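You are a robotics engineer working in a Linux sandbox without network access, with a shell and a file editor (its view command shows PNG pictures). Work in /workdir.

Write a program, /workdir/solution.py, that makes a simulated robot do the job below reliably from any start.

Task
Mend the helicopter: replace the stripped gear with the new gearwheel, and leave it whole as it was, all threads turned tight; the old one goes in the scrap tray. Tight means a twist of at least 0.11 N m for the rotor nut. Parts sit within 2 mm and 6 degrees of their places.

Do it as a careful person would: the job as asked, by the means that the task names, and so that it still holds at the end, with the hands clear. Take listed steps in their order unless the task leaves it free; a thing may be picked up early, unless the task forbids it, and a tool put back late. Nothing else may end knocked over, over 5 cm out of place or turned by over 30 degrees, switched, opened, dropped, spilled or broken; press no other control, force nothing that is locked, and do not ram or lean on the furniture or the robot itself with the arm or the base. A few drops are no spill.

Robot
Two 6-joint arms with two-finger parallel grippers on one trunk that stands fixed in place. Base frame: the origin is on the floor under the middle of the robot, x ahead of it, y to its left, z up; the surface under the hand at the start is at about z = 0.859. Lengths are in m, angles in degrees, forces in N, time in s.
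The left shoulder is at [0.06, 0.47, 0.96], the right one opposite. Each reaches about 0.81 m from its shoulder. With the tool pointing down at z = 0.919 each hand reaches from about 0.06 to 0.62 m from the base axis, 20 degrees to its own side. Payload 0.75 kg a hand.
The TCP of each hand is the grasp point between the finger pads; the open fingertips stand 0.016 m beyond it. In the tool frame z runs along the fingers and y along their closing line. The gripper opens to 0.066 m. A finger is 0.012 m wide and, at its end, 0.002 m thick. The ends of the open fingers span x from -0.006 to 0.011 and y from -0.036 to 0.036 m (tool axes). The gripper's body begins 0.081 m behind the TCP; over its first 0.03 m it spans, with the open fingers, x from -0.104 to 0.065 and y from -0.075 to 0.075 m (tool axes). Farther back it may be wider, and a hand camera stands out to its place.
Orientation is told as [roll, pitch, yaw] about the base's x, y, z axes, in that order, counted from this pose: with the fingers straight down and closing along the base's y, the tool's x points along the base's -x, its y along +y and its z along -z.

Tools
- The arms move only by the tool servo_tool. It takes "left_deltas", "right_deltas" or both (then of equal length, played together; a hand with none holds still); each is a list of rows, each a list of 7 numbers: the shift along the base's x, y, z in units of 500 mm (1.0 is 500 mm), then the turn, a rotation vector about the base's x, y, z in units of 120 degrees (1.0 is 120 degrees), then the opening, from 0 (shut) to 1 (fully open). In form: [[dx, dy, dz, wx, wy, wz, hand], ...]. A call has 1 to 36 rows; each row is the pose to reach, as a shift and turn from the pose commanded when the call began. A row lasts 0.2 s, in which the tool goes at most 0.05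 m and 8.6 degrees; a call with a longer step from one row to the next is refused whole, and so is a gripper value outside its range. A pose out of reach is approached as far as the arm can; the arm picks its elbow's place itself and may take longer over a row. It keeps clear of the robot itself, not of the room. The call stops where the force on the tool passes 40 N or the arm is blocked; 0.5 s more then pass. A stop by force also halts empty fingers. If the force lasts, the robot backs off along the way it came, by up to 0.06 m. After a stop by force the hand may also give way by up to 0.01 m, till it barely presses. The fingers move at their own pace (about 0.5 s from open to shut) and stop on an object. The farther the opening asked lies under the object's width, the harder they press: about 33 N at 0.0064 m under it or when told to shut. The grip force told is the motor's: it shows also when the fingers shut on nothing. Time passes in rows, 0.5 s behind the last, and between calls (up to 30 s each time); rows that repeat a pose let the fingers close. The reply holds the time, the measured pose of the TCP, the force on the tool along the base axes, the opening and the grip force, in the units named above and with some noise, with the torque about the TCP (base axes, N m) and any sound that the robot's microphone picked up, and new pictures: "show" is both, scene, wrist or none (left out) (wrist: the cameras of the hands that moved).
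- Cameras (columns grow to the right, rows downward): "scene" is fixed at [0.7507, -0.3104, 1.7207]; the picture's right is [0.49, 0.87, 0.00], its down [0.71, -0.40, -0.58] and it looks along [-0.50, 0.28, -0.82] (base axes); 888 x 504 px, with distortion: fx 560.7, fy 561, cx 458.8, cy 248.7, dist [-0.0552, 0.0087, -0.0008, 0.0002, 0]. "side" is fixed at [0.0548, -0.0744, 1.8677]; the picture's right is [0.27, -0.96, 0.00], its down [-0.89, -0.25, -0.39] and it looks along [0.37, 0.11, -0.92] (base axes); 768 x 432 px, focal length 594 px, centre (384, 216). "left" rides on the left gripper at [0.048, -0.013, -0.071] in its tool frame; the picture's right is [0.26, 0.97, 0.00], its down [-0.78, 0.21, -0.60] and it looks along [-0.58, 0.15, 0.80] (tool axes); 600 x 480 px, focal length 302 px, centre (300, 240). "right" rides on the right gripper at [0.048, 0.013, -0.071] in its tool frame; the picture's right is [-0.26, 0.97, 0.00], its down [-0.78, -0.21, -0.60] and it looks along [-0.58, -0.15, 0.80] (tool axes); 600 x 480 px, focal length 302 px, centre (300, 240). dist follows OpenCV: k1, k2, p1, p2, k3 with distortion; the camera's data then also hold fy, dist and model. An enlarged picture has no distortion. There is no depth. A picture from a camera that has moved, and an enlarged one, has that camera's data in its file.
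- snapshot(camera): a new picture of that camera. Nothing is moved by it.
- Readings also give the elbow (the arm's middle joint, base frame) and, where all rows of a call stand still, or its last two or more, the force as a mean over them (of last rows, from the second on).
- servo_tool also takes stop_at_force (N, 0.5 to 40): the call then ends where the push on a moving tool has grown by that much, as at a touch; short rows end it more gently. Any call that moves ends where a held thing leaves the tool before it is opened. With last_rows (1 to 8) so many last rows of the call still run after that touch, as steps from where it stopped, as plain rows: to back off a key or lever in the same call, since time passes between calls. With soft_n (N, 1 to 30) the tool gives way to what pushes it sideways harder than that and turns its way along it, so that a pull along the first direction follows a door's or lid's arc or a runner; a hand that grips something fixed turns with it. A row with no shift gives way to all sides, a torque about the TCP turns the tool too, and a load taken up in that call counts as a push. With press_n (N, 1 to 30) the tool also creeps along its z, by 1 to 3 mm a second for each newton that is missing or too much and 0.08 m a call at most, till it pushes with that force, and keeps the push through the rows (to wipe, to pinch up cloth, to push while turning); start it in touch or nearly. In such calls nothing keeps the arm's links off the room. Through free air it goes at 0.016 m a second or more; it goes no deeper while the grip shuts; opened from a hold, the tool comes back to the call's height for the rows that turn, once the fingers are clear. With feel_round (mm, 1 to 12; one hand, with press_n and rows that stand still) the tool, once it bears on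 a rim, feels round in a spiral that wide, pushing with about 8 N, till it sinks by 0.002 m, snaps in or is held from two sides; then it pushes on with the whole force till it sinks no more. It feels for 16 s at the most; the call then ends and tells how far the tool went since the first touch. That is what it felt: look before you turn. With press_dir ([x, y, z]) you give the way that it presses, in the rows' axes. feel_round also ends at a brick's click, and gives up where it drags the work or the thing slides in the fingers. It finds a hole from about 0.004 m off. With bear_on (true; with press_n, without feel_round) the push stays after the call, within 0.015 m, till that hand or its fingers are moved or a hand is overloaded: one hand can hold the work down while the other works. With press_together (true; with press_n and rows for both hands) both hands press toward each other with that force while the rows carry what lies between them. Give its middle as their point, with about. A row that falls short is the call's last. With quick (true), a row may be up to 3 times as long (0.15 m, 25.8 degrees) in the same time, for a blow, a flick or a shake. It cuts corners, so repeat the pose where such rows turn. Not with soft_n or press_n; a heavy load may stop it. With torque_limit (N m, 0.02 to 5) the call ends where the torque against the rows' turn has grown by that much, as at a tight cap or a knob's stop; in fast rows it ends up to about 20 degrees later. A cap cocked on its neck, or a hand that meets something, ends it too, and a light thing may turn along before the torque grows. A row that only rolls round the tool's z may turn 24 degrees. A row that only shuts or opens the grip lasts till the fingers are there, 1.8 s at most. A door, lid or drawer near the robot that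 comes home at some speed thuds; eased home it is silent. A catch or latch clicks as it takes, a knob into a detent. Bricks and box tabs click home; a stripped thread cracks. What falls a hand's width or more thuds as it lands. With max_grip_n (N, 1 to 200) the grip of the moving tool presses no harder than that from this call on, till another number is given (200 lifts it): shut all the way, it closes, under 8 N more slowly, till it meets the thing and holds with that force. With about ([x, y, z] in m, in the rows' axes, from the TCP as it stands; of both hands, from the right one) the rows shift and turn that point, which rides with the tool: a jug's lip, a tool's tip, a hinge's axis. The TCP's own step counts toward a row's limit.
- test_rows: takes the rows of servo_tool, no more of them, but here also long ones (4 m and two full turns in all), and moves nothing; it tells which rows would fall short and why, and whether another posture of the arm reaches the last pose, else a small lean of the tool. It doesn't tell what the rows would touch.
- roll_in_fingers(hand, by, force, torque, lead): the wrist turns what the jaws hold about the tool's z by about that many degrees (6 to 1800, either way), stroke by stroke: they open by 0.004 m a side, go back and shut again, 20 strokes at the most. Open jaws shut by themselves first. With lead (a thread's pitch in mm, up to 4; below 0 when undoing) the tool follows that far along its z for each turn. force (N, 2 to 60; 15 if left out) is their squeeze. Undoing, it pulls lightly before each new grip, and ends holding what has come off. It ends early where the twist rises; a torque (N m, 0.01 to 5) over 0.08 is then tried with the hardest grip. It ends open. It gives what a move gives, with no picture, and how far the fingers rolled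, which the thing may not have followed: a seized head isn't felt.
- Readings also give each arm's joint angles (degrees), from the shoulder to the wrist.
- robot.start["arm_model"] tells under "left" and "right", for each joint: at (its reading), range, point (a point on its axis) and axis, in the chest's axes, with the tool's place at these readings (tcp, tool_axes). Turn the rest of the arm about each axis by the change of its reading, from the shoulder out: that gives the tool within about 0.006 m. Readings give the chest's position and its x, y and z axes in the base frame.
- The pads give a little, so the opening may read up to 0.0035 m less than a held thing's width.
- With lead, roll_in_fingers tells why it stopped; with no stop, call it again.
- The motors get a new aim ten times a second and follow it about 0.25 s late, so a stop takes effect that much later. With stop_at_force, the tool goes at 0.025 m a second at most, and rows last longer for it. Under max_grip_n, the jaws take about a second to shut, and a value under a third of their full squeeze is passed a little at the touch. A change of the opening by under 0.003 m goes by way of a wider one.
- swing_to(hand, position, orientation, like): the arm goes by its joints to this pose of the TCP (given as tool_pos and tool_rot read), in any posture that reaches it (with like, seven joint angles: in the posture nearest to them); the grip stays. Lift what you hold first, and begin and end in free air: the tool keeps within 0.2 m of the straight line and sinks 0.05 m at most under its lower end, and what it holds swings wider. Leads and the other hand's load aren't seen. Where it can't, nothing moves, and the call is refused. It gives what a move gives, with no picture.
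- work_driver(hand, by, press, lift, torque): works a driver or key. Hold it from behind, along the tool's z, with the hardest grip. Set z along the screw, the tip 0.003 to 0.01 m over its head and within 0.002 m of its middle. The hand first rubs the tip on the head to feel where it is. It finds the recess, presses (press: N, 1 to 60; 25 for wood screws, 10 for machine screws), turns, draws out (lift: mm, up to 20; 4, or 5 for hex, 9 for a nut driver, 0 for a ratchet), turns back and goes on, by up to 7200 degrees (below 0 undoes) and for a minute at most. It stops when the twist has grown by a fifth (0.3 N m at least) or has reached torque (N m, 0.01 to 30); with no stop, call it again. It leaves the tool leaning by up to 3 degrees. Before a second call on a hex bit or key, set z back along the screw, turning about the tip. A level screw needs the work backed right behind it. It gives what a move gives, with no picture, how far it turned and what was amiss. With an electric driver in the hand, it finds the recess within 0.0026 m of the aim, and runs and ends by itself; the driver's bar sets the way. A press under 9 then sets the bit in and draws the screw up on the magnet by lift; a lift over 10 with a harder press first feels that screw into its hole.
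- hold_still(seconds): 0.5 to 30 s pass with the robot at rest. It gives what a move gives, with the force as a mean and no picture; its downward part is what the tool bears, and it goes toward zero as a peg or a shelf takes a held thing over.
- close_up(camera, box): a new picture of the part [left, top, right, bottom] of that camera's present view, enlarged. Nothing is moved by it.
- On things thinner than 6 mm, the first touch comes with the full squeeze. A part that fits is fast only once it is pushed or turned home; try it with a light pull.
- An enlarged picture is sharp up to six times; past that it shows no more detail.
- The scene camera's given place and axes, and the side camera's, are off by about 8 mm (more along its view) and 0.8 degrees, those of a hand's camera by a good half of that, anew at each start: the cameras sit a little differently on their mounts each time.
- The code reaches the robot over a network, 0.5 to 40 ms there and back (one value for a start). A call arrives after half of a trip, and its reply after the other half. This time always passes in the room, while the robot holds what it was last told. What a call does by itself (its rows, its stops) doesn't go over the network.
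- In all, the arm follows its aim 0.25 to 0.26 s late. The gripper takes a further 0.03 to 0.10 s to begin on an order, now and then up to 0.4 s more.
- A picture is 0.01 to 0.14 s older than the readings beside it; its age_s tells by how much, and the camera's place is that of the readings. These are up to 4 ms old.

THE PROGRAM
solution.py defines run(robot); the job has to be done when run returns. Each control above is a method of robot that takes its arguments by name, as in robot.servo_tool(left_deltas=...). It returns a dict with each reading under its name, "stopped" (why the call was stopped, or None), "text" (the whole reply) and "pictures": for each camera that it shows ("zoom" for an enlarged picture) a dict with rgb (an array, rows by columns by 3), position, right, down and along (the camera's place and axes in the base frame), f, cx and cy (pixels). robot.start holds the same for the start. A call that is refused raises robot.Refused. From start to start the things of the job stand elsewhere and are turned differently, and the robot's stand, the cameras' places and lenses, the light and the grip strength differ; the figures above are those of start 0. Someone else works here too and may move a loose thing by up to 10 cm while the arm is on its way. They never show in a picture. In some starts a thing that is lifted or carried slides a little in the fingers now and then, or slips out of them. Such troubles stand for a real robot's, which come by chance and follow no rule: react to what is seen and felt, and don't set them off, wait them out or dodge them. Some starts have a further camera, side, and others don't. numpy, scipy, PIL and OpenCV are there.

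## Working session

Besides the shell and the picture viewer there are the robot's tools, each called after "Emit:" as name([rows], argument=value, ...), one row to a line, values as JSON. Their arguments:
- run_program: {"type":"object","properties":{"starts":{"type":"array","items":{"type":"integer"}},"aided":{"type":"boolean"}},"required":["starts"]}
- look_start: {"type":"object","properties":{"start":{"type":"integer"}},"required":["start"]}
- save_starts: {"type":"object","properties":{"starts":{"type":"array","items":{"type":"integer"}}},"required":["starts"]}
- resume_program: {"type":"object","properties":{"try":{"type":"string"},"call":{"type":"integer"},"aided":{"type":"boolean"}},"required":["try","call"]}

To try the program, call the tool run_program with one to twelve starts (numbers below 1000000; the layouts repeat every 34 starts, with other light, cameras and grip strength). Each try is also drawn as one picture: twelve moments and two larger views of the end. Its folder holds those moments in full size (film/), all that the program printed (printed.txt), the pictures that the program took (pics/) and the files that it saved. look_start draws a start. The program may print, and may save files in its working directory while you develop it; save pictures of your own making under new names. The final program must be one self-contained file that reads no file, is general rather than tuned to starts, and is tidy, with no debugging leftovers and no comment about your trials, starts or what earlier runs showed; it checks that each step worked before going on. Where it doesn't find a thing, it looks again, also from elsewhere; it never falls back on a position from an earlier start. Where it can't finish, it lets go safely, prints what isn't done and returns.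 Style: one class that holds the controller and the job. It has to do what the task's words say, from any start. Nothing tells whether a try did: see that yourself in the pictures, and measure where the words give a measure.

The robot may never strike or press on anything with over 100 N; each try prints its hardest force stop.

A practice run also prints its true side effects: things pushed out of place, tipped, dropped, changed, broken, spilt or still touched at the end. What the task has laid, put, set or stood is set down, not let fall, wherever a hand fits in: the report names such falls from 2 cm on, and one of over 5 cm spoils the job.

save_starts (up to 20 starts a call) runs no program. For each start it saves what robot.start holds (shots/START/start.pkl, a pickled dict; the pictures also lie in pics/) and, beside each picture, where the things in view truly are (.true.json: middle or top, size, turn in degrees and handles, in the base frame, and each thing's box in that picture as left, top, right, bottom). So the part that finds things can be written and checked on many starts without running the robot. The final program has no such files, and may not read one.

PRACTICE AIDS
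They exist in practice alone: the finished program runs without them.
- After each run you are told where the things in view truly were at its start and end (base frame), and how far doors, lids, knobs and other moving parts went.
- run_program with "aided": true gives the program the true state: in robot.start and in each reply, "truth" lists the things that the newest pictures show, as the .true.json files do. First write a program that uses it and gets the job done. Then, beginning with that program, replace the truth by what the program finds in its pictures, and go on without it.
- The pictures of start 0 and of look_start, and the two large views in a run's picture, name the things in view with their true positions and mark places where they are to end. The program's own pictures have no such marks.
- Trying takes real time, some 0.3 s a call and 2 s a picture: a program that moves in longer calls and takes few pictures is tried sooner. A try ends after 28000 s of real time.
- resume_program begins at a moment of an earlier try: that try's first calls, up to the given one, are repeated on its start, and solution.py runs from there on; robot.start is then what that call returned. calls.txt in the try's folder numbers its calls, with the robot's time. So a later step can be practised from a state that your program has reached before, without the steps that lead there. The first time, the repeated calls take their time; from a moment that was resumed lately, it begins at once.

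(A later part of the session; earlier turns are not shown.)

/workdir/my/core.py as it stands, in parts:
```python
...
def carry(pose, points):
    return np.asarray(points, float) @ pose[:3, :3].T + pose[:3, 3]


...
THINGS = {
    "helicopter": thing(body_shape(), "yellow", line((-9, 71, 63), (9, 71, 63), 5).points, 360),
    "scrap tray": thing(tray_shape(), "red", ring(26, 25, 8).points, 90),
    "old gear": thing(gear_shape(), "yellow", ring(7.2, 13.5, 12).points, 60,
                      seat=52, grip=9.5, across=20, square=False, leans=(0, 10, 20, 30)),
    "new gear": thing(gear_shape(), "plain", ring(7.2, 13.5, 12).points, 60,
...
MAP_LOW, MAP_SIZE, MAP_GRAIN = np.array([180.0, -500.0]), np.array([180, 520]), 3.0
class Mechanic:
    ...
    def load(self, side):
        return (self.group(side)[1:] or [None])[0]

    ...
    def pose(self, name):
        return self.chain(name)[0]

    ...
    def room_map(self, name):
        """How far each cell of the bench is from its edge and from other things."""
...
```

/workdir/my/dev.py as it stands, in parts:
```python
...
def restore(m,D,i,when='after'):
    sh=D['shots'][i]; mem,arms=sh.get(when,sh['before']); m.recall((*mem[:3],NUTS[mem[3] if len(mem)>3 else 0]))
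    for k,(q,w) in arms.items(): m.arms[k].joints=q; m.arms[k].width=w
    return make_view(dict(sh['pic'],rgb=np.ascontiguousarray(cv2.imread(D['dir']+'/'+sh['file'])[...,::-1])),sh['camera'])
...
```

```bash
cd /workdir; cat src/h_handling.py
```

```text
    # ------------------------------------------------------------ handling parts

    def surroundings(self, *ignored):
        """Points on all known things but the ignored ones, and under them, for the hand comes from above."""
        names = [name for name in THINGS if name in self.nodes and name not in ignored]
        points = np.vstack([np.zeros(3)] + [carry(self.pose(name), self.things[name].bulk) for name in names])
        return np.vstack([points] + [points[points[:, 2] > self.bench + drop] - (0, 0, drop) for drop in (30, 60, 90)])

    def merit(self, side, pose, name, obstacles):
        """How well a tool pose suits a part: room for the hand, reach to spare and an easy wrist."""
        arm = self.arms[side]
        spare, roll = headroom(arm, pose), abs(wrist_roll(arm, pose))
        if spare < 20 or roll > 155 or overbend(arm, raised(pose, 35)).any():
            return -1e3
        x, y, z = carry(inv(pose), obstacles).T
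        room = min(np.max([back - x, x - front, np.abs(y) - half], axis=0)[z < bottom + 6].min(initial=25)
                   for back, front, half, bottom in hand_boxes(self.things[name].across + 16))
        if room < -3:
            return -1e3
        short = max(0.0, self.bench + CRUISE + 12 - pose[2, 3] - spare)
        return room + 3 * min(room - 8, 0) - 0.12 * short - 0.03 * roll

    def grip_pose(self, name, degrees, lean):
        """The tool's pose on a part; degrees count from the heading of a square part."""
        about, pose = self.things[name], self.pose(name)
        height = about.grip + 6 * np.sin(np.radians(abs(lean)))
        degrees += heading(pose) if about.square else 0
        tip = FINGERTIP * (name != "nut" or lean != 0, 1, 1)  # the nut is held on the wrist's own axis
        return pointing_down(pose[:3, 3] + (0, 0, height), degrees, lean) @ frame(-tip)

    def choose_grip(self, side, name, stretching=False):
        """The best heading and lean for the hand, if any; a stretching hand leans to reach farther."""
        about, mounted = self.things[name], self.nodes[name].parent == "helicopter"
        obstacles = self.surroundings(*(self.group("helicopter") if mounted else [name]))
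        if self.pose(name)[2, 3] < self.bench - 8:
            board = MAP_LOW + np.argwhere(self.bare[::2, ::2])[:, ::-1] * 2 * MAP_GRAIN
            obstacles = np.vstack([obstacles, np.insert(board, 2, self.bench, axis=1)])
        whim = 0 if mounted else 4 * max(self.mishaps - 2, 0)  # a grip that keeps failing gives way to others
        turns = range(-90, 270, 60 if about.period == 120 else 180) if about.square else range(0, 360, 10)
        stretching |= (side, name) == ("left", "old gear")  # it has to go to the middle of the bench
        leans = about.leans if not stretching else (18,) if mounted else (18, 30)

        def worth(grip):
            odd = about.square and grip[0] != -90
            merit = self.merit(side, self.grip_pose(name, *grip), name, obstacles)
            return merit - 0.2 * grip[1] - 8 * odd + whim * self.random.normal()

        grip = max(((degrees, lean) for degrees in turns for lean in leans), key=worth)
        return grip if worth(grip) > -500 else None

    def approach(self, side, name, goal):
        """Bring the open fingers round a part; goal gives the tool's pose from the latest estimate."""
        planned = goal()
        self.set_jaws(side, self.things[name].across + 16)
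        back = planned[:3, 2] * (-180, -180, 0)  # from there a leaning hand's camera has the part in view
        self.travel(side, frame(back) @ planned)
        self.look(side, name)
        if abs(wrap(heading(goal()) - heading(planned))) > 15:
            raise InterruptedError(f"the {name} is turned another way")
        self.glide(side, self.cruising(side, goal()), raised(goal(), 16), pace=8)
        self.look(side, name)
        self.glide(side, goal(), pace=1.5)
        self.settle(side, goal())

    def close_on(self, side, name, newtons):
        self.bear(side, 0)
        self.set_jaws(side, 0, max_grip_n=newtons)
        if abs(self.arms[side].width + 1 - self.things[name].across) > 4:
            raise InterruptedError(f"the fingers missed the {name}")
        if self.nodes[name].parent and self.fingertip_height(self.pose(side)) < self.things[name].seat:
            raise InterruptedError(f"the fingers reach below the {name}")

    def take_hold(self, side, name):
        """From now on a part goes with the hand, in the middle between the pads."""
        hold = inv(self.pose(side)) @ self.pose(name)
        hold[1, 3] = 0
        self.place(name, side, hold, spread((1, 0.3, 1), 1.5))

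    def reach_for(self, side, name, stretching=False):
        grip = self.choose_grip(side, name, stretching)
        if not grip:
            raise RuntimeError(f"the {name} is out of reach")
        self.approach(side, name, lambda: self.grip_pose(name, *grip))

    def pick(self, side, name, stretching=False):
        """Grip a part and draw it off the mast, or lift it from the bench."""
        self.reach_for(side, name, stretching)
        mounted = self.nodes[name].parent == "helicopter"
        self.close_on(side, name, GRIP if mounted else LIGHT_GRIP)
        self.take_hold(side, name)
        start = self.pose(side)
        rise = (MAST_TOP + 8 if mounted else 30) - self.on_mast(name)[2, 3]
        self.glide(side, raised(start, 8), pace=2, free=False)
        self.glide(side, raised(start, min(rise, headroom(self.arms[side], start))), pace=5, free=False)
        self.set_jaws(side, 0, max_grip_n=LIGHT_GRIP)
        self.look(side, "helicopter" if mounted else None, closely=True)

    def holding(self, name, pose):
        """The tool's pose that puts a held part at a pose."""
        return pose @ inv(self.nodes[name].pose)

    def room_map(self, name):
        """How far each cell of the bench is from its edge and from other things."""
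        bare = self.bare.astype(np.uint8)
        for other in THINGS:
            if other in self.nodes and other != name:
                for body in self.things[other].shape.solids:
                    cells = (carry(self.pose(other), body.corners)[:, :2] - MAP_LOW) / MAP_GRAIN
                    cv2.fillConvexPoly(bare, cv2.convexHull(cells.round().astype(np.int32)), 0)
        return cv2.distanceTransform(np.pad(bare, 1), cv2.DIST_L2, 5)[1:-1, 1:-1] * MAP_GRAIN

    def reaches(self, side, place):
        arm = self.arms[side]
        return headroom(arm, pointing_down(place, azimuth(arm, place), 20)) > 70

    def choose_spot(self, side, name, shared=False, tipping=False):
        """A free place for a held part: one that both hands reach, or else one well back from the edge.

        For tipping, the hand needs room to lean far to both sides.
        """
        about, mast = self.things[name], self.pose("helicopter")
        room, obstacles = self.room_map(name), self.surroundings(name)
        cells = np.argwhere(room[::3, ::3] > 10)[:, ::-1] * 3
        places = MAP_LOW + cells * MAP_GRAIN
        radii = {hand: norm(places - arm.shoulder[:2], axis=1) for hand, arm in self.arms.items()}
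        if shared:
            cost = 0.25 * np.maximum(*radii.values())
        else:
            cost = (0.08 * norm(places - mast[:2, 3], axis=1) + 0.5 * np.maximum(radii[side] - 490, 0)
                    + 0.6 * np.maximum(self.front_edge() + 130 - places[:, 0], 0))
        ground = rod((0, -150, 0), (0, 150, 0), 1, 20).points + np.repeat([(40, 0, 0), (-40, 0, 0)], 20, axis=0)
        options = []
        for degrees in heading(mast) + np.arange(0, 360, 90 if about.square else 30):
            covered = np.round(carry(upright(degrees=degrees), ground if tipping else about.bulk)[:, :2] / MAP_GRAIN)
            u, v = np.clip(cells[:, None] + np.unique(covered.astype(int), axis=0), 0, MAP_SIZE - 1).T
            margin = room[v, u].min(0)
            worth = np.minimum(margin, 14 if shared else 36) - cost - 1e3 * (margin < 5)
            for k in np.argsort(-worth)[:150:2]:
                spot = upright((*places[k], self.bench), degrees)
                hand, grip = self.holding(name, spot), raised(spot, about.grip + FINGERTIP[2])[:3, 3]
                later = ([pointing_down(grip, degrees - 90, lean) for lean in TIPPING] if tipping
                         else [pointing_down(grip, heading(hand))] * (not shared))
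                if not shared or self.reaches(OTHER[side], spot[:3, 3]):
                    merit = min(self.merit(side, pose, name, obstacles) for pose in [hand, *later])
                    options.append((worth[k] + merit, spot))
        worth, spot = max(options, key=lambda option: option[0], default=(-1e3, None))
        if worth < -500:
            raise RuntimeError(f"there is no free place for the {name}")
        return spot

    def set_down(self, side, name, spot, target=None):
        """Carry a held part to spot(), which may go by the latest estimate of a target, and leave it there."""
        self.travel(side, self.holding(name, spot()))
        if target:
            self.look(side, target)
        self.lower(side, name, spot, target)

    def lower(self, side, name, spot, target=None):
        """Lower a held part until it or the fingertips touch down, let go, and see that it stays."""
        self.glide(side, self.holding(name, raised(spot(), 34 if target else 14)))
        self.look(side, target)
        floor = spot()[2, 3]
        stilts = max(0, floor - carry(self.holding(name, spot()), FINGERTIP)[2])
        self.glide(side, self.holding(name, raised(spot(), stilts - 3)), pace=1.5, free=False)
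        if self.pose(name)[2, 3] > floor + stilts + 4 + self.mishaps:
            cell = (spot()[:2, 3] - MAP_LOW) / MAP_GRAIN
            self.bare[np.hypot(*(np.indices(self.bare.shape)[::-1].T - cell).T) < 6] = False
            raise InterruptedError(f"something is in the way of the {name}")
        self.bear(side, 0)
        self.stand(name, self.pose(name), 1.5, 3, floor - self.bench)
        self.let_go(side, name)
        self.look(side, name)

    def right_nut(self):
        """Tip a held nut that had fallen over back onto its foot, a quarter turn with each grip."""
        spot = self.choose_spot("left", "nut", tipping=True)
        self.set_down("left", "nut", lambda: spot)
        for about in NUTS[self.things["nut"].quarters:0:-1]:
            degrees, after = heading(spot) * (not about.square) - 90, NUTS[about.quarters - 1]
            self.approach("left", "nut", lambda: self.grip_pose("nut", degrees, TIPPING[0]))
            self.close_on("left", "nut", LIGHT_GRIP)
            foot = upright(self.pose("nut")[:3, 3], heading(self.pose("left")) + 90)
            self.things["nut"], self.nodes["nut"].pose = after, foot @ tipped(90, after.middle, about.middle)
            self.take_hold("left", "nut")
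            self.glide("left", raised(self.pose("left"), 30), pace=4, free=False)
            self.lower("left", "nut", lambda: spot @ tipped(90 + TIPPING[0] - TIPPING[1], after.middle, after.middle))

    def let_go(self, side, name):
        self.set_jaws(side, self.things[name].across + 16)
        self.glide(side, raised(self.pose(side), min(35, headroom(self.arms[side], self.pose(side)))), pace=6)

    def easiest_turn(self, side, name, pose, obstacles):
        """Of the headings at which a held part looks the same, the one that suits the hand."""
        about = self.things[name]
        return max(range(0, 360, about.period), key=lambda degrees: (
            self.merit(side, self.holding(name, pose @ upright(degrees=degrees)), name, obstacles)
            - 20 * (about.square and degrees != 0)))

    def over_mast(self, name, height, degrees, aside=(0, 0)):
        """The tool's pose that puts a held part at a height on the mast."""
        return self.holding(name, self.pose("helicopter") @ upright((*aside, height), degrees))

    def line_up(self, name, degrees, aside):
        self.look("left", "helicopter", closely=True)
        self.settle("left", self.over_mast(name, MAST_TOP + 5, degrees, aside), within=0.8, level=3)
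        self.set_jaws("left", 0, max_grip_n=GRIP)

    def sinks_to(self, name, height, degrees, aside=(0, 0)):
        """Press a held part lightly down the mast; returns whether it got to the height."""
        self.glide("left", self.over_mast(name, height - 4, degrees, aside), pace=1.2, free=False)
        return self.on_mast(name)[2, 3] < height + 1.5

    def slide_on(self, name, degrees):
        """Put the part that the left hand holds over the mast and carry it down to its seat."""
        seat = self.things[name].seat
        self.travel("left", self.over_mast(name, MAST_TOP + 6, degrees))
        for aside in ASIDES:
            self.line_up(name, degrees, aside)
            if self.sinks_to(name, MAST_TOP - 5, degrees, aside):
                break
            self.glide("left", self.over_mast(name, MAST_TOP + 9, degrees), pace=4, free=False)
        else:
            raise InterruptedError(f"the {name} did not find the mast")
        for aside in ASIDES * 2:
            if self.sinks_to(name, THREAD_FOOT - 5, degrees, aside):
                break
            self.glide("left", self.over_mast(name, THREAD_FOOT + 5, degrees), pace=2, free=False)
        else:
            raise InterruptedError(f"the {name} catches on the thread")
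        self.glide("left", self.over_mast(name, seat + 16, degrees), pace=3, free=False)
        self.look("left", "helicopter")
        for spin in (0, 1.2, -1.2, 2.5, -2.5, 4, -4):
            self.glide("left", self.over_mast(name, seat + 13, degrees + spin), pace=2, free=False)
            if self.sinks_to(name, seat + 0.5, degrees + spin):
                return
        raise InterruptedError(f"the {name} did not go down to its seat")

    # ------------------------------------------------------------ turning the nut

    def nut_pose(self, roll):
        """The tool's pose on the nut, the wrist's axis along the mast and the fingers clear of the head."""
        pose = self.grip_pose("nut", azimuth(self.arms["left"], self.pose("nut")[:3, 3]) + roll, 0)
        return raised(pose, max(0, THREAD_TOP - self.fingertip_height(pose)))

    def fingertip_height(self, pose):
        return carry(inv(self.pose("helicopter")) @ pose, FINGERTIP)[2]

    def grip_nut(self, roll):
        self.approach("left", "nut", lambda: self.nut_pose(roll))
        self.close_on("left", "nut", FIRM_GRIP)

    def regrip_nut(self, roll):
        self.set_jaws("left", self.things["nut"].across + 11)
        if self.fingertip_height(self.pose("left")) < THREAD_TOP - 2:
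            self.glide("left", raised(self.pose("left"), 5), pace=2)
        self.roll("left", roll - wrist_roll(self.arms["left"], self.pose("left")))
        self.loosen("rotor head", spread(0, (0, 0, 2)))
        self.look("left", "nut")
        self.settle("left", self.nut_pose(roll))
        self.close_on("left", "nut", FIRM_GRIP)

    def turn_nut(self, degrees, **options):
        """Roll the gripped nut along its thread, and note the wrist's twist where it tightens."""
        turns = degrees / 360
        height = self.on_mast("nut")[2, 3] + turns * (THREAD_TOP - THREAD_FOOT) / THREAD_TURNS
        self.thread("nut", np.clip(height, THREAD_FOOT, THREAD_TOP))
        self.nut_turns += turns
        self.roll("left", degrees, **options)
        if degrees < 0:
            self.twists.append(self.reply["left_wrist_torque"][2])

    def stroke(self, degrees):
        """One long turn, leaning on the nut and nudging the helicopter back to where it stood."""
        drift = gap(self.pose("helicopter"), self.home)[:2]
        if norm(drift) > 6:
            self.glide("left", frame((*unit(drift) * -2.0, 0)) @ self.pose("left"), pace=1, free=False)
        self.bear("left", 4)
        self.turn_nut(degrees, torque_limit=JAM if self.nut_turns > 0.5 else 5)
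        self.bear("left", 0)

    def height_of_held_nut(self):
        view = self.photograph("left")
        if not self.confirm(view, "helicopter"):
            return np.nan
        self.look_closely(view, "nut", self.group("helicopter"))
        return self.on_mast("nut")[2, 3]

    def comes_off(self):
        """Pull lightly on the gripped nut; if it leaves the mast, the hand keeps it."""
        start, height = self.pose("left"), self.on_mast("nut")[2, 3]
        self.take_hold("left", "nut")
        before = self.height_of_held_nut()
        self.glide("left", raised(start, 8), pace=2, free=False)
        self.loosen("helicopter", spread((1, 1, 2), 0))
        rise = self.height_of_held_nut() - before
        self.stand("helicopter", self.pose("helicopter"), 1, 1)
        if rise > 3:
            self.nut_turns = THREAD_TURNS
            return True
        self.thread("nut", height)
        self.glide("left", start, pace=2, free=False)
        if np.isnan(rise):
            raise InterruptedError("the helicopter does not show under the nut")
        return False

    def dragged(self, degrees):
        """Whether the helicopter has turned with the nut, away from a heading."""
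        self.loosen("helicopter", spread(0, (0, 0, 4)))
        self.look("left", "helicopter")
        return wrap(degrees - heading(self.pose("helicopter"))) > 2.5

    def creep(self, newtons):
        """Turn the nut on in short steps, leaning on it; once it resists, returns the twist beyond friction."""
        arm, start, reached = self.arms["left"], heading(self.pose("helicopter")), None
        self.bear("left", newtons)
        while (reached is None and wrist_roll(arm, self.pose("left")) > -STROKE / 2
               and self.fingertip_height(self.pose("left")) > THREAD_FOOT + 1):
            self.turn_nut(-6)
            felt = np.mean(self.twists[-2:]) - np.median(self.twists)
            if felt > 1.7 * TIGHT or ((felt > TIGHT / 2 or len(self.twists) % 4 == 0) and self.dragged(start)):
                reached = felt
        self.bear("left", 0)
        return reached
```

```bash
cd /workdir; cat src/i_job.py; cat my/dev.py my/ed.py my/build.sh my/sab.py
```

```text
    # ------------------------------------------------------------ the job

    def calibrate(self, side):
        """Learn the errors of an arm's readings from several views of the helicopter."""
        self.distrust(side)
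        for swerve in SWERVES:
            self.travel(side, self.viewpoint(side, "helicopter", swerve))
            if self.sight_fingers(side) > 0.4:
                break
            self.distrust(side)
        self.find("helicopter")
        if not all(self.shows("helicopter", swerve) for swerve in SWERVES[::-1]):
            raise InterruptedError("the views of the helicopter disagree")
        self.calibrated.add(side)

    def employ(self, side):
        """Let this hand work while the other rests."""
        if side != self.working:
            self.rest(self.working)
            self.working = side
        if side not in self.calibrated:
            self.calibrate(side)

    def get_ready(self):
        for side in ("right", "left"):
            self.rest(side)
        view = self.photograph("scene")
        for name in ("helicopter", "new gear", "scrap tray"):
            self.stand(name, np.eye(4), 0, 0)
            if name == "helicopter":
                for part in STACK:
                    self.thread(part, self.things[part].seat)
            self.stand(name, self.overview(view, name)[0], 15, 3)
        self.calibrate("left")
        self.home, self.bench = self.pose("helicopter"), self.pose("helicopter")[2, 3]
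        for view in self.sweep("left"):
            self.chart(view)
        self.find("new gear")

    def undo_nut(self):
        """Turn the nut until it comes off; the hand keeps it."""
        if self.nodes["nut"].parent != "helicopter":
            return
        self.grip_nut(-STROKE / 2)
        while self.nut_turns < THREAD_TURNS or not self.comes_off():
            if self.nut_turns > 3 * THREAD_TURNS:
                raise RuntimeError("the nut does not come off")
            if wrist_roll(self.arms["left"], self.pose("left")) > 0:
                self.regrip_nut(-STROKE / 2)
            self.stroke(STROKE)
        self.set_jaws("left", 0, max_grip_n=LIGHT_GRIP)

    def put_aside(self, side, shared=False):
        name = self.load(side)
        spot = self.choose_spot(side, name, shared or side == "right")
        self.set_down(side, name, lambda: spot)

    def fetch(self, side, name, shared):
        """Stretch for a part and lay it nearer to this hand or, if shared, to the other."""
        self.employ(side)
        if not self.load(side):
            self.pick(side, name, stretching=True)
        self.put_aside(side, shared)

    def within_grip(self, side, name, stretching=False):
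        if self.nodes[name].parent in SIDES:
            return self.load(side) == name
        return bool(self.choose_grip(side, name) or self.choose_grip(side, name, stretching))

    def uncover(self, name):
        """Lay aside all that sits over a part on the mast."""
        for other in STACK[::-1]:
            together = self.nodes[name].parent == self.nodes[other].parent == "helicopter"
            if together and self.things[other].seat > self.things[name].seat:
                self.lay_aside(other)

    def have(self, side, name):
        """Get a part into a hand; one that has fallen is found, uncovered and fetched as needed."""
        if self.load(side) not in (None, name):
            self.put_aside(side)
        self.uncover(name)
        if name == "nut":
            self.undo_nut()
        if self.lost(name):
            self.find(name)
        if not self.within_grip(side, name, stretching=True):
            if name == "nut" and self.nodes["rotor head"].parent and not self.within_grip(OTHER[side], name, True):
                self.lay_aside("rotor head")
                return self.have(side, name)
            self.fetch(OTHER[side], name, shared=True)
        if not self.within_grip(side, name):
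            self.fetch(side, name, shared=False)
        self.employ(side)
        if not self.load(side):
            self.pick(side, name)

    def lay_aside(self, name):
        self.have("left", name)
        self.put_aside("left", shared=name == "old gear")

    def scrap_old_gear(self):
        if not any(map(self.load, SIDES)):
            self.employ("right")
            self.find("scrap tray")
        self.have("right", "old gear")
        floor = frame((0, 0, TRAY_FLOOR))
        degrees = self.easiest_turn("right", "old gear", self.pose("scrap tray") @ floor,
                                    self.surroundings("old gear", "scrap tray"))
        self.set_down("right", "old gear", lambda: self.pose("scrap tray") @ floor @ upright(degrees=degrees),
                      "scrap tray")
        if np.abs(carry(inv(self.pose("scrap tray")), self.pose("old gear")[:3, 3])[:2]).max() > 25:
            raise InterruptedError("the old gear is not in the tray")

    def mount(self, name):
        about = self.things[name]
        self.have("left", name)
        degrees = self.easiest_turn("left", name, raised(self.pose("helicopter"), about.seat), np.zeros((1, 3)))
        self.slide_on(name, degrees)
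        self.bear("left", 0)
        self.thread(name, about.seat, heading(self.on_mast(name)))
        self.loosen(name, spread((0, 0, 1.5), (0, 0, 2)))
        self.let_go("left", name)
        self.look("left", name, closely=True)
        if not self.seated(name):
            raise InterruptedError(f"the {name} does not sit right")

    def seated(self, name):
        about, pose = self.things[name], self.on_mast(name)
        turned = abs(wrap(heading(pose), about.period)) if about.square else 0
        return self.nodes[name].parent == "helicopter" and abs(pose[2, 3] - about.seat) < 1.5 and turned < 4

    def displaced(self):
        """Whether the work has dragged the helicopter well out of its place, or out of easy reach."""
        change, middle = inv(self.home) @ self.pose("helicopter"), np.array([0, -80, 0])
        away = [norm((pose[:3, 3] - self.arms["left"].shoulder)[:2]) for pose in (self.pose("helicopter"), self.home)]
        return (abs(heading(change)) > 14 or norm(carry(change, middle) - middle) > 28
                or away[0] > max(525, away[1] + 4))

    def straighten(self):
        """Slide a displaced helicopter back by its bridge."""
        if self.displaced():
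            if self.load("left"):
                self.put_aside("left")
            self.uncover("bridge")
            self.reach_for("left", "bridge")
            self.close_on("left", "bridge", FIRM_GRIP)
            hand = inv(self.pose("helicopter")) @ self.pose("left")
            nearer = 6 * unit((self.arms["left"].shoulder - self.home[:3, 3]) * (1, 1, 0))
            self.glide("left", frame(nearer) @ self.home @ hand, pace=4, free=False)
            self.bear("left", 0)
            self.stand("helicopter", self.pose("left") @ inv(hand), 4, 5)
            self.let_go("left", "bridge")
            self.look("left", "helicopter")

    def ready_for_nut(self):
        return all(map(self.seated, UNDER_NUT)) and not self.displaced()

    def have_nut_ready(self):
        """Get the nut upright and square into the left hand, with all in order under its place."""
        for _ in range(8):
            self.have("left", "nut")
            hold = self.nodes["nut"].pose
            if self.things["nut"].quarters:
                self.right_nut()
            elif not self.ready_for_nut():
                self.straighten()
                for name in UNDER_NUT:
                    if not self.seated(name):
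                        self.mount(name)
            elif tilt(hold) < 174 or abs(hold[0, 3]) > 4.5:
                self.put_aside("left")
            else:
                return
        raise RuntimeError("the nut cannot be made ready")

    def set_nut_on(self, aside):
        """Lower the nut onto the mast; returns whether it is seen to sit over the tip."""
        self.have_nut_ready()
        degrees = STROKE / 2 - wrist_roll(self.arms["left"], self.over_mast("nut", THREAD_TOP, 0))
        self.travel("left", self.over_mast("nut", MAST_TOP + 6, degrees))
        self.line_up("nut", degrees, aside)
        self.sinks_to("nut", THREAD_TOP, degrees, aside)
        self.look("left", "helicopter", closely=True)
        pose = self.on_mast("nut")
        return pose[2, 3] < THREAD_TOP + 1.8 and norm(pose[:2, 3]) < 2 and tilt(pose) < 6

    def start_nut(self):
        """Set the nut on the mast and turn it until the thread holds it."""
        for aside in ASIDES:
            if self.nodes["nut"].parent == "helicopter":
                self.grip_nut(STROKE / 2)
            elif self.set_nut_on(aside):
                self.thread("nut", THREAD_TOP)
                self.nut_turns = THREAD_TURNS
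            else:
                continue
            self.stroke(-STROKE)
            if not self.comes_off():
                if self.ready_for_nut():
                    return
                self.undo_nut()
        raise RuntimeError("the nut does not take the thread")

    def tighten_nut(self):
        """Run the nut down, and turn it on until the wrist feels well over the twist that is asked."""
        newtons = 9
        self.grip_nut(STROKE / 2)
        while self.nut_turns > -4 and newtons < 16:
            if self.nut_turns > 1.6 and self.on_mast("nut")[2, 3] > THREAD_FOOT + 1:
                self.stroke(-STROKE)
            else:
                reached = self.creep(newtons)
                if reached is not None and reached > 1.3 * TIGHT:
                    print(f"The nut is tight at about {reached:.2f} N m.")
                    return self.let_go("left", "nut")
                newtons += 3 * (reached is not None)
            self.regrip_nut(STROKE / 2)
        raise RuntimeError("the nut does not get tight")

    def inspect(self):
        self.find("helicopter")
        for name in STACK[1:]:
            self.loosen(name, spread((0, 0, 0.5), (0, 0, 2)))
        self.look("left", "nut", closely=True)
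        for name in (*UNDER_NUT, "nut"):
            if not self.seated(name):
                raise RuntimeError(f"the {name} does not sit right")

    def unload(self, side):
        name = self.load(side)
        if name and self.round_mast(name):
            self.sinks_to(name, THREAD_TOP if name == "nut" else self.things[name].seat, heading(self.on_mast(name)))
            self.release(name)
            self.let_go(side, name)
        elif name:
            self.put_aside(side)

    def withdraw(self):
        """Put down what the hands hold, and take them clear."""
        for side in SIDES:
            for step in (self.unload, self.rest):
                try:
                    self.attempt(step, side)
                except (RuntimeError, self.robot.Refused) as trouble:
                    print(f"The {side} hand is not clear: {trouble}.")

    def attempt(self, step, *arguments):
        """Do a step, and begin it anew after a mishap."""
        for self.mishaps in range(10):
            try:
                self.open_empty_hands()
                return step(*arguments)
            except InterruptedError as mishap:
                print(f"Trying again: {mishap}.")
        raise RuntimeError("it went wrong again and again")

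    def steps(self):
        return [
            ("find the helicopter and the new gear", self.get_ready),
            ("undo the nut", self.undo_nut),
            *((f"lay the {name} aside", self.lay_aside, name) for name in STACK[::-1]),
            ("put the old gear in the scrap tray", self.scrap_old_gear),
            *((f"mount the {name}", self.mount, name) for name in UNDER_NUT[:2]),
            ("see that the helicopter stands in its place", self.straighten),
            *((f"mount the {name}", self.mount, name) for name in UNDER_NUT[2:]),
            ("start the nut", self.start_nut),
            ("tighten the nut", self.tighten_nut),
            ("see that all parts sit right", self.inspect)]

    def repair(self):
        steps = self.steps()
        try:
            while steps:
                self.attempt(*steps[0][1:])
                del steps[0]
            print("The helicopter is mended.")
        except (RuntimeError, self.robot.Refused) as trouble:
            print(f"Stopped: {trouble}. Not done: {'; '.join(step[0] for step in steps)}.")
        self.withdraw()


def run(robot):
    Mechanic(robot).repair()
import sys,pickle,os,traceback
sys.path.insert(0,'/workdir/my')
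import core
from core import *
np.set_printoptions(precision=2,suppress=True,linewidth=200)
def draw(m,view,names=None,k=1):
    img=cv2.resize(view.rgb,None,fx=k,fy=k,interpolation=cv2.INTER_CUBIC) if k!=1 else view.rgb.copy()
    cols=[(0,255,0),(255,0,255),(0,255,255),(255,255,0)]
    for j,n in enumerate(names or [n for n in m.nodes if n in m.things]):
        for p in (m.edges_in_sight(view,n).pixels+.5)*k-.5:
            cv2.circle(img,tuple(int(x) for x in np.round(p*16)),13,cols[j%4],-1,cv2.LINE_AA,4)
    return img
NAMES={'nut':'rotor nut','rotor head':'rotor head','swashplate':'swashplate','bridge':'bearing bridge','old gear':'stripped gear','new gear':'gearwheel','helicopter':'model helicopter','scrap tray':'scrap tray'}
class Spy:
    def __init__(s,robot): s.r=robot; s.start=robot.start; s.Refused=robot.Refused; s.log=[]; s.n=0; s.truth={t['name']:t for t in robot.start.get('truth',[])}
    def __getattr__(s,name):
        def f(**k):
            r=getattr(s.r,name)(**k); s.n+=1
            for t in r.get('truth') or []:
                if 'centre' in t: s.truth[t['name']]=t
            s.log.append((s.n,name,k,{a:b for a,b in r.items() if a!='pictures'})); s.last=r
            return r
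        return f
class Dev(Mechanic):
    def __init__(s,robot):
        s.shots=[]; s.tag=''; s.out=open('trace.txt','w')
        super().__init__(Spy(robot))
    def say(s,*a,loud=False):
        print(s.robot.n,*a,file=s.out,flush=True)
        if loud: print(s.robot.n,*a)
    def photograph(s,camera):
        v=super().photograph(camera); s.note(v,s.robot.last['pictures'][camera]); return v
    def enlarge(s,view,point,times):
        v=super().enlarge(view,point,times); s.note(v,s.robot.last['pictures']['zoom']); return v
    def note(s,v,pic):
        v.shot=dict(n=s.robot.n,tag=s.tag,camera=v.camera,pic={k:x for k,x in pic.items() if k!='rgb'},before=s.state(),truth=s.robot.last.get('truth'),file=f'shot{len(s.shots):03d}.png')
        cv2.imwrite(v.shot['file'],pic['rgb'][...,::-1]); s.shots.append(v.shot); s.lastview=v
    def state(s):
        mem=s.remember(); return ((*mem[:3],mem[3].quarters),{k:(a.joints.copy(),a.width) for k,a in s.arms.items()})
    def fit(s,views,*a,**k):
        super().fit(views,*a,**k)
        for v in views:
            if hasattr(v,'shot'): v.shot['after']=s.state()
    def lock(s,view,*a,**k):
        r=super().lock(view,*a,**k)
        if hasattr(view,'shot'): view.shot['after']=s.state()
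        return r
    def trials(s,view,name,reach):
        s.scores=[]
        for x in super().trials(view,name,reach): s.scores.append(round(float(x),2)); yield x
    def confirm(s,view,name,*a,**k):
        r=super().confirm(view,name,*a,**k); N=s.nodes[name]; P=N.pose
        if hasattr(view,'shot'): view.shot['after']=s.state()
        t=s.robot.truth.get(NAMES[name])
        s.say('  see#%d'%(len(s.shots)-1),name+('/%d'%s.things[name].quarters if name=='nut' else ''),'in',N.parent,r,s.scores,P[:3,3].round(1),'h %.1f t %.1f'%(heading(P),tilt(P)),*([t['centre'],t['yaw'],t['tilt']] if t else []))
        return r
    def sight_fingers(s,side):
        r=super().sight_fingers(side); s.say('fingers %.2f'%r); return r
    def attempt(s,step,*a):
        s.tag=step.__name__+' '+' '.join(map(str,a)); s.say('STEP',s.tag,'t=%.0f'%s.reply['clock']); 
        def logged(*a):
            try: return step(*a)
            except (InterruptedError,RuntimeError) as e: s.say('MISHAP',s.tag,e); raise
        return super().attempt(logged,*a)
    def settle(s,side,goal,**k):
        n=s.robot.n
        try: super().settle(side,goal,**k)
        finally: s.say('  settle',s.robot.n-n,(carry(s.pose(side),FINGERTIP)-carry(goal,FINGERTIP)).round(1))
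    def glide(s,side,*g,**k):
        super().glide(side,*g,**k)
        if not k.get('free',True):
            L=s.load(side); s.status('  push miss %s'%gap(s.pose(side),g[-1])[:3].round(1)+(' foot %s h %.1f'%(s.on_mast(L)[:3,3].round(1),heading(s.on_mast(L))) if L else ''),side,loud=False)
    def close_on(s,side,*a,**k):
        try: super().close_on(side,*a,**k)
        finally: s.status('  shut',side,loud=False)
    def roll(s,side,d,**k):
        r=super().roll(side,d,**k); s.status('  roll %.0f turns %.2f '%(d,s.nut_turns)+str([s.robot.truth[NAMES[n]]['yaw'] for n in ('nut','rotor head','swashplate','helicopter') if NAMES[n] in s.robot.truth]),side,loud=False); return r
    def height_of_held_nut(s):
        r=super().height_of_held_nut(); s.say('  nut height %.1f'%r); return r
    def choose_grip(s,*a,**k):
        r=super().choose_grip(*a,**k)
        if sys._getframe(1).f_code.co_name=='reach_for' or not r: s.say('grip',a,r)
        return r
    def choose_spot(s,*a,**k):
        r=super().choose_spot(*a,**k); s.say('spot',a,(inv(s.pose('helicopter'))@r)[:2,3].round(),round(heading(r))); return r
    def command(s,tool,**k):
        r=super().command(tool,**k)
        if r['stopped']: s.say('STOPPED',r['stopped'][:90])
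        if r['stopped'] and 'held thing' in r['stopped']:
            for side in SIDES:
                L=s.load(side)
                if L:
                    t=s.robot.truth.get(NAMES[L]); P=s.pose(L); T=s.pose(side)
                    s.say('SLIP',L,'g',s.lastgrip,'height %.0f'%(P[2,3]-s.bench),'on mast',s.on_mast(L)[:2,3].round(),'moved (tool x,y)',t and (T[:3,:3].T@np.r_[np.array(t['centre'][:2])*1e3-P[:2,3],0])[:2].round(),t and (t['centre'],t['tilt']),loud=True)
        s.lastgrip=max(r['left_grip_force'],r['right_grip_force'])
        if 'sound' in r['text'].lower() or 'heard' in r['text'].lower(): s.say('TEXT',[l for l in r['text'].split('\n') if 'sound' in l.lower() or 'heard' in l.lower()])
        return r
    def status(s,tag,side='left',loud=True):
        r=s.reply; T=s.pose(side); H=s.pose('helicopter') if 'helicopter' in s.nodes else np.eye(4)
        s.say(tag,'tip',carry(inv(H)@T,FINGERTIP),'yaw %.1f tilt %.1f'%(heading(T),180-tilt(T)),'F',r[side+'_wrist_force'],'Tz',r[side+'_wrist_torque'][2],'w %.1f'%s.arms[side].width,'g',r[side+'_grip_force'],r['stopped'] or '',loud=loud)
    def checkpoint(s,**extra):
        pickle.dump(({k:v for k,v in s.__dict__.items() if k not in('robot','out','shots','lastview')},s.robot.start,extra),open(f'ckpt{s.robot.n}.pkl','wb'))
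    def steps(s): return super().steps()[getattr(s,'stepno',0):]
    def save(s):
        pickle.dump(dict(bare=s.bare,shots=s.shots,log=s.robot.log,start=s.robot.start),open('dev.pkl','wb'))
def main(robot,job,cls=Dev,resume=None):
    if resume:
        d,start,extra=pickle.load(open('/workdir/runs/%s/ckpt%d.pkl'%resume,'rb'))
        m=cls.__new__(cls); m.__dict__.update(d); m.robot=Spy(robot); m.robot.start=start; m.robot.n=resume[1]; m.shots=[]; m.out=open('trace.txt','w')
    else: m=cls(robot)
    try: job(m)
    except Exception: traceback.print_exc(file=sys.stdout)
    m.save()
class Fake:
    Refused=Exception
    def __init__(s,start): s.start=start
def load(d):
    D=pickle.load(open(d+'/dev.pkl','rb')); m=Mechanic(Fake(D['start'])); D['dir']=d
    return m,D
def restore(m,D,i,when='after'):
    sh=D['shots'][i]; mem,arms=sh.get(when,sh['before']); m.recall((*mem[:3],NUTS[mem[3] if len(mem)>3 else 0]))
    for k,(q,w) in arms.items(): m.arms[k].joints=q; m.arms[k].width=w
    return make_view(dict(sh['pic'],rgb=np.ascontiguousarray(cv2.imread(D['dir']+'/'+sh['file'])[...,::-1])),sh['camera'])
if __name__=='__main__':
    from pm import montage
    m,D=load(sys.argv[1]); N=len(D['shots']); idx=list(eval(sys.argv[3])) if len(sys.argv)>3 else range(N); ims=[]
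    idx=[i for i in idx if i<N]
    for i in idx:
        v=restore(m,D,i); ims.append(v.rgb if len(sys.argv)>4 and sys.argv[4]=='raw' else draw(m,v))
    montage(ims,int(sys.argv[2]),out='/workdir/my/m.png',labels=[f"{i%N} c{D['shots'][i]['n']} {D['shots'][i]['tag']}" for i in idx]); print(N)
def sub(f,a,b,n=1):
    s=open(f).read(); assert s.count(a)==n,(f,a,s.count(a)); open(f,'w').write(s.replace(a,b))
def between(f,a,b,new):
    s=open(f).read(); i=s.index(a); j=s.index(b,i) if b else len(s); open(f,'w').write(s[:i]+new+s[j:])
cd /workdir/src && cat [a-z]_*.py > ../my/core.py
from dev import *
class Sab(Dev):
    """test harness: lets parts go at chosen places, and gives the program a wrong belief"""
    plan={}; last=6
    def put_aside(s,side,shared=False):
        name=s.load(side); todo=s.plan.get(name)
        if not todo: return super().put_aside(side,shared)
        kind,x,y,z,deg=todo.pop(0); H=s.pose('helicopter')
        if kind=='right':
            super().put_aside(side,True); s.employ('right'); s.pick('right',name); side='right'
        here=s.pose(name)
        spot=upright((x,y,s.bench+z),heading(here)+deg) if kind!='rel' else upright((*carry(H,(x,y,0))[:2],s.bench+z),heading(here)+deg)
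        s.travel(side,s.holding(name,spot)); s.glide(side,s.holding(name,spot))
        s.suppose(name,frame((*(unit((H[:3,3]-spot[:3,3])[:2])*70),0))@upright((*spot[:2,3],s.bench),heading(here)))
        s.let_go(side,name); s.photograph(side); t=s.robot.truth[NAMES[name]]
        s.say('DROPPED',name,t['centre'],t['yaw'],t['tilt'],loud=True)
        s.employ('left')
        raise InterruptedError('test drop')
    def steps(s): return super().steps()[:s.last]
```

```bash
cd /workdir/my; cp -r ../src src_v4; cp core.py core_v4.py; tail -25 ../runs/031_start214/trace.txt; cat > t6.py <<'E'
from dev import *
m,D=load('../runs/031_start214'); N=len(D['shots']); v=restore(m,D,N-1); m.bare=D['bare']; m.bench=m.pose('helicopter')[2,3]
r=m.room_map('old gear'); img=cv2.applyColorMap(np.clip(r*4,0,255).astype(np.uint8),cv2.COLORMAP_VIRIDIS)
img=cv2.resize(img,None,fx=3,fy=3,interpolation=cv2.INTER_NEAREST)
for n in THINGS:
    for p in carry(m.pose(n),m.things[n].bulk): cv2.circle(img,tuple(int(x) for x in (p[:2]-MAP_LOW)),1,(0,0,255) if n=='old gear' else (255,255,255),-1)
cv2.imwrite('m.png',np.rot90(img))
E
python3 t6.py
```

```text
273   see#63 old gear in left True [0.28, 0.28] [ 5.6  0.  25.7] h -38.5 t 162.3 [0.359, 0.012, 0.891] -120.0 1
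274   push miss [0.6 0.  1.9] foot [ -79.6 -113.3   -0.3] h -30.1 tip [ -79.75 -112.85    9.79] yaw -70.9 tilt 17.8 F [-2.8, 4.0, 5.8] Tz 0.05 w 19.5 g 7.5 
278   see#64 old gear in None True [0.47, 0.47, 0.43] [351.5   3.7 867.6] h -31.2 t 0.0 [0.361, 0.01, 0.876] -121.0 0
278 STEP scrap_old_gear  t=569
283 fingers 0.79
285   see#66 helicopter in None True [0.09, 0.48] [438.3 125.  867.4] h 0.8 t 0.0 [0.441, 0.046, 0.938] -90.0 0
287   see#67 helicopter in None True [0.42, 0.44] [437.7 127.9 867.4] h 0.1 t 0.0 [0.441, 0.046, 0.938] -90.0 0
289   see#68 helicopter in None True [0.46, 0.46] [438.6 128.1 867.4] h 0.9 t 0.0 [0.441, 0.046, 0.938] -90.0 0
291   see#69 helicopter in None True [0.45, 0.45] [438.5 129.  867.4] h 0.5 t 0.0 [0.441, 0.046, 0.938] -90.0 0
293   see#70 scrap tray in None True [0.58] [ 415.  -262.3  867.7] h 90.5 t 0.0 [0.413, -0.265, 0.881] -90.0 0
293 grip ('right', 'old gear', False) (60, 10)
296   see#71 old gear in None True [0.07, 0.61] [358.4  13.  867.4] h -30.4 t 0.0 [0.361, 0.01, 0.876] -121.0 0
298   see#72 old gear in None False [0.03, 0.02, 0.05] [358.4  13.  867.4] h -30.4 t 0.0 [0.436, -0.021, 0.876] -121.0 0
301   see#73 old gear in None True [-0.0, 0.03, 0.52] [438.7 -17.6 863.4] h 28.9 t 0.0 [0.436, -0.021, 0.876] -121.0 0
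303   see#74 old gear in None True [0.5] [438.4 -18.1 864.2] h 29.2 t 0.0 [0.436, -0.021, 0.876] -121.0 0
303 MISHAP scrap_old_gear  the old gear was not where it had been
305   see#75 scrap tray in None True [0.62] [ 413.6 -262.7  867.7] h 90.5 t 0.0 [0.413, -0.265, 0.881] -90.0 0
305 grip ('right', 'old gear') None
305 grip ('right', 'old gear', True) None
306 grip ('left', 'old gear', True) None
306 MISHAP scrap_old_gear  the old gear is out of reach
306 STEP unload left t=640
306 STEP rest left t=640
307 STEP unload right t=642
307 STEP rest right t=642
```

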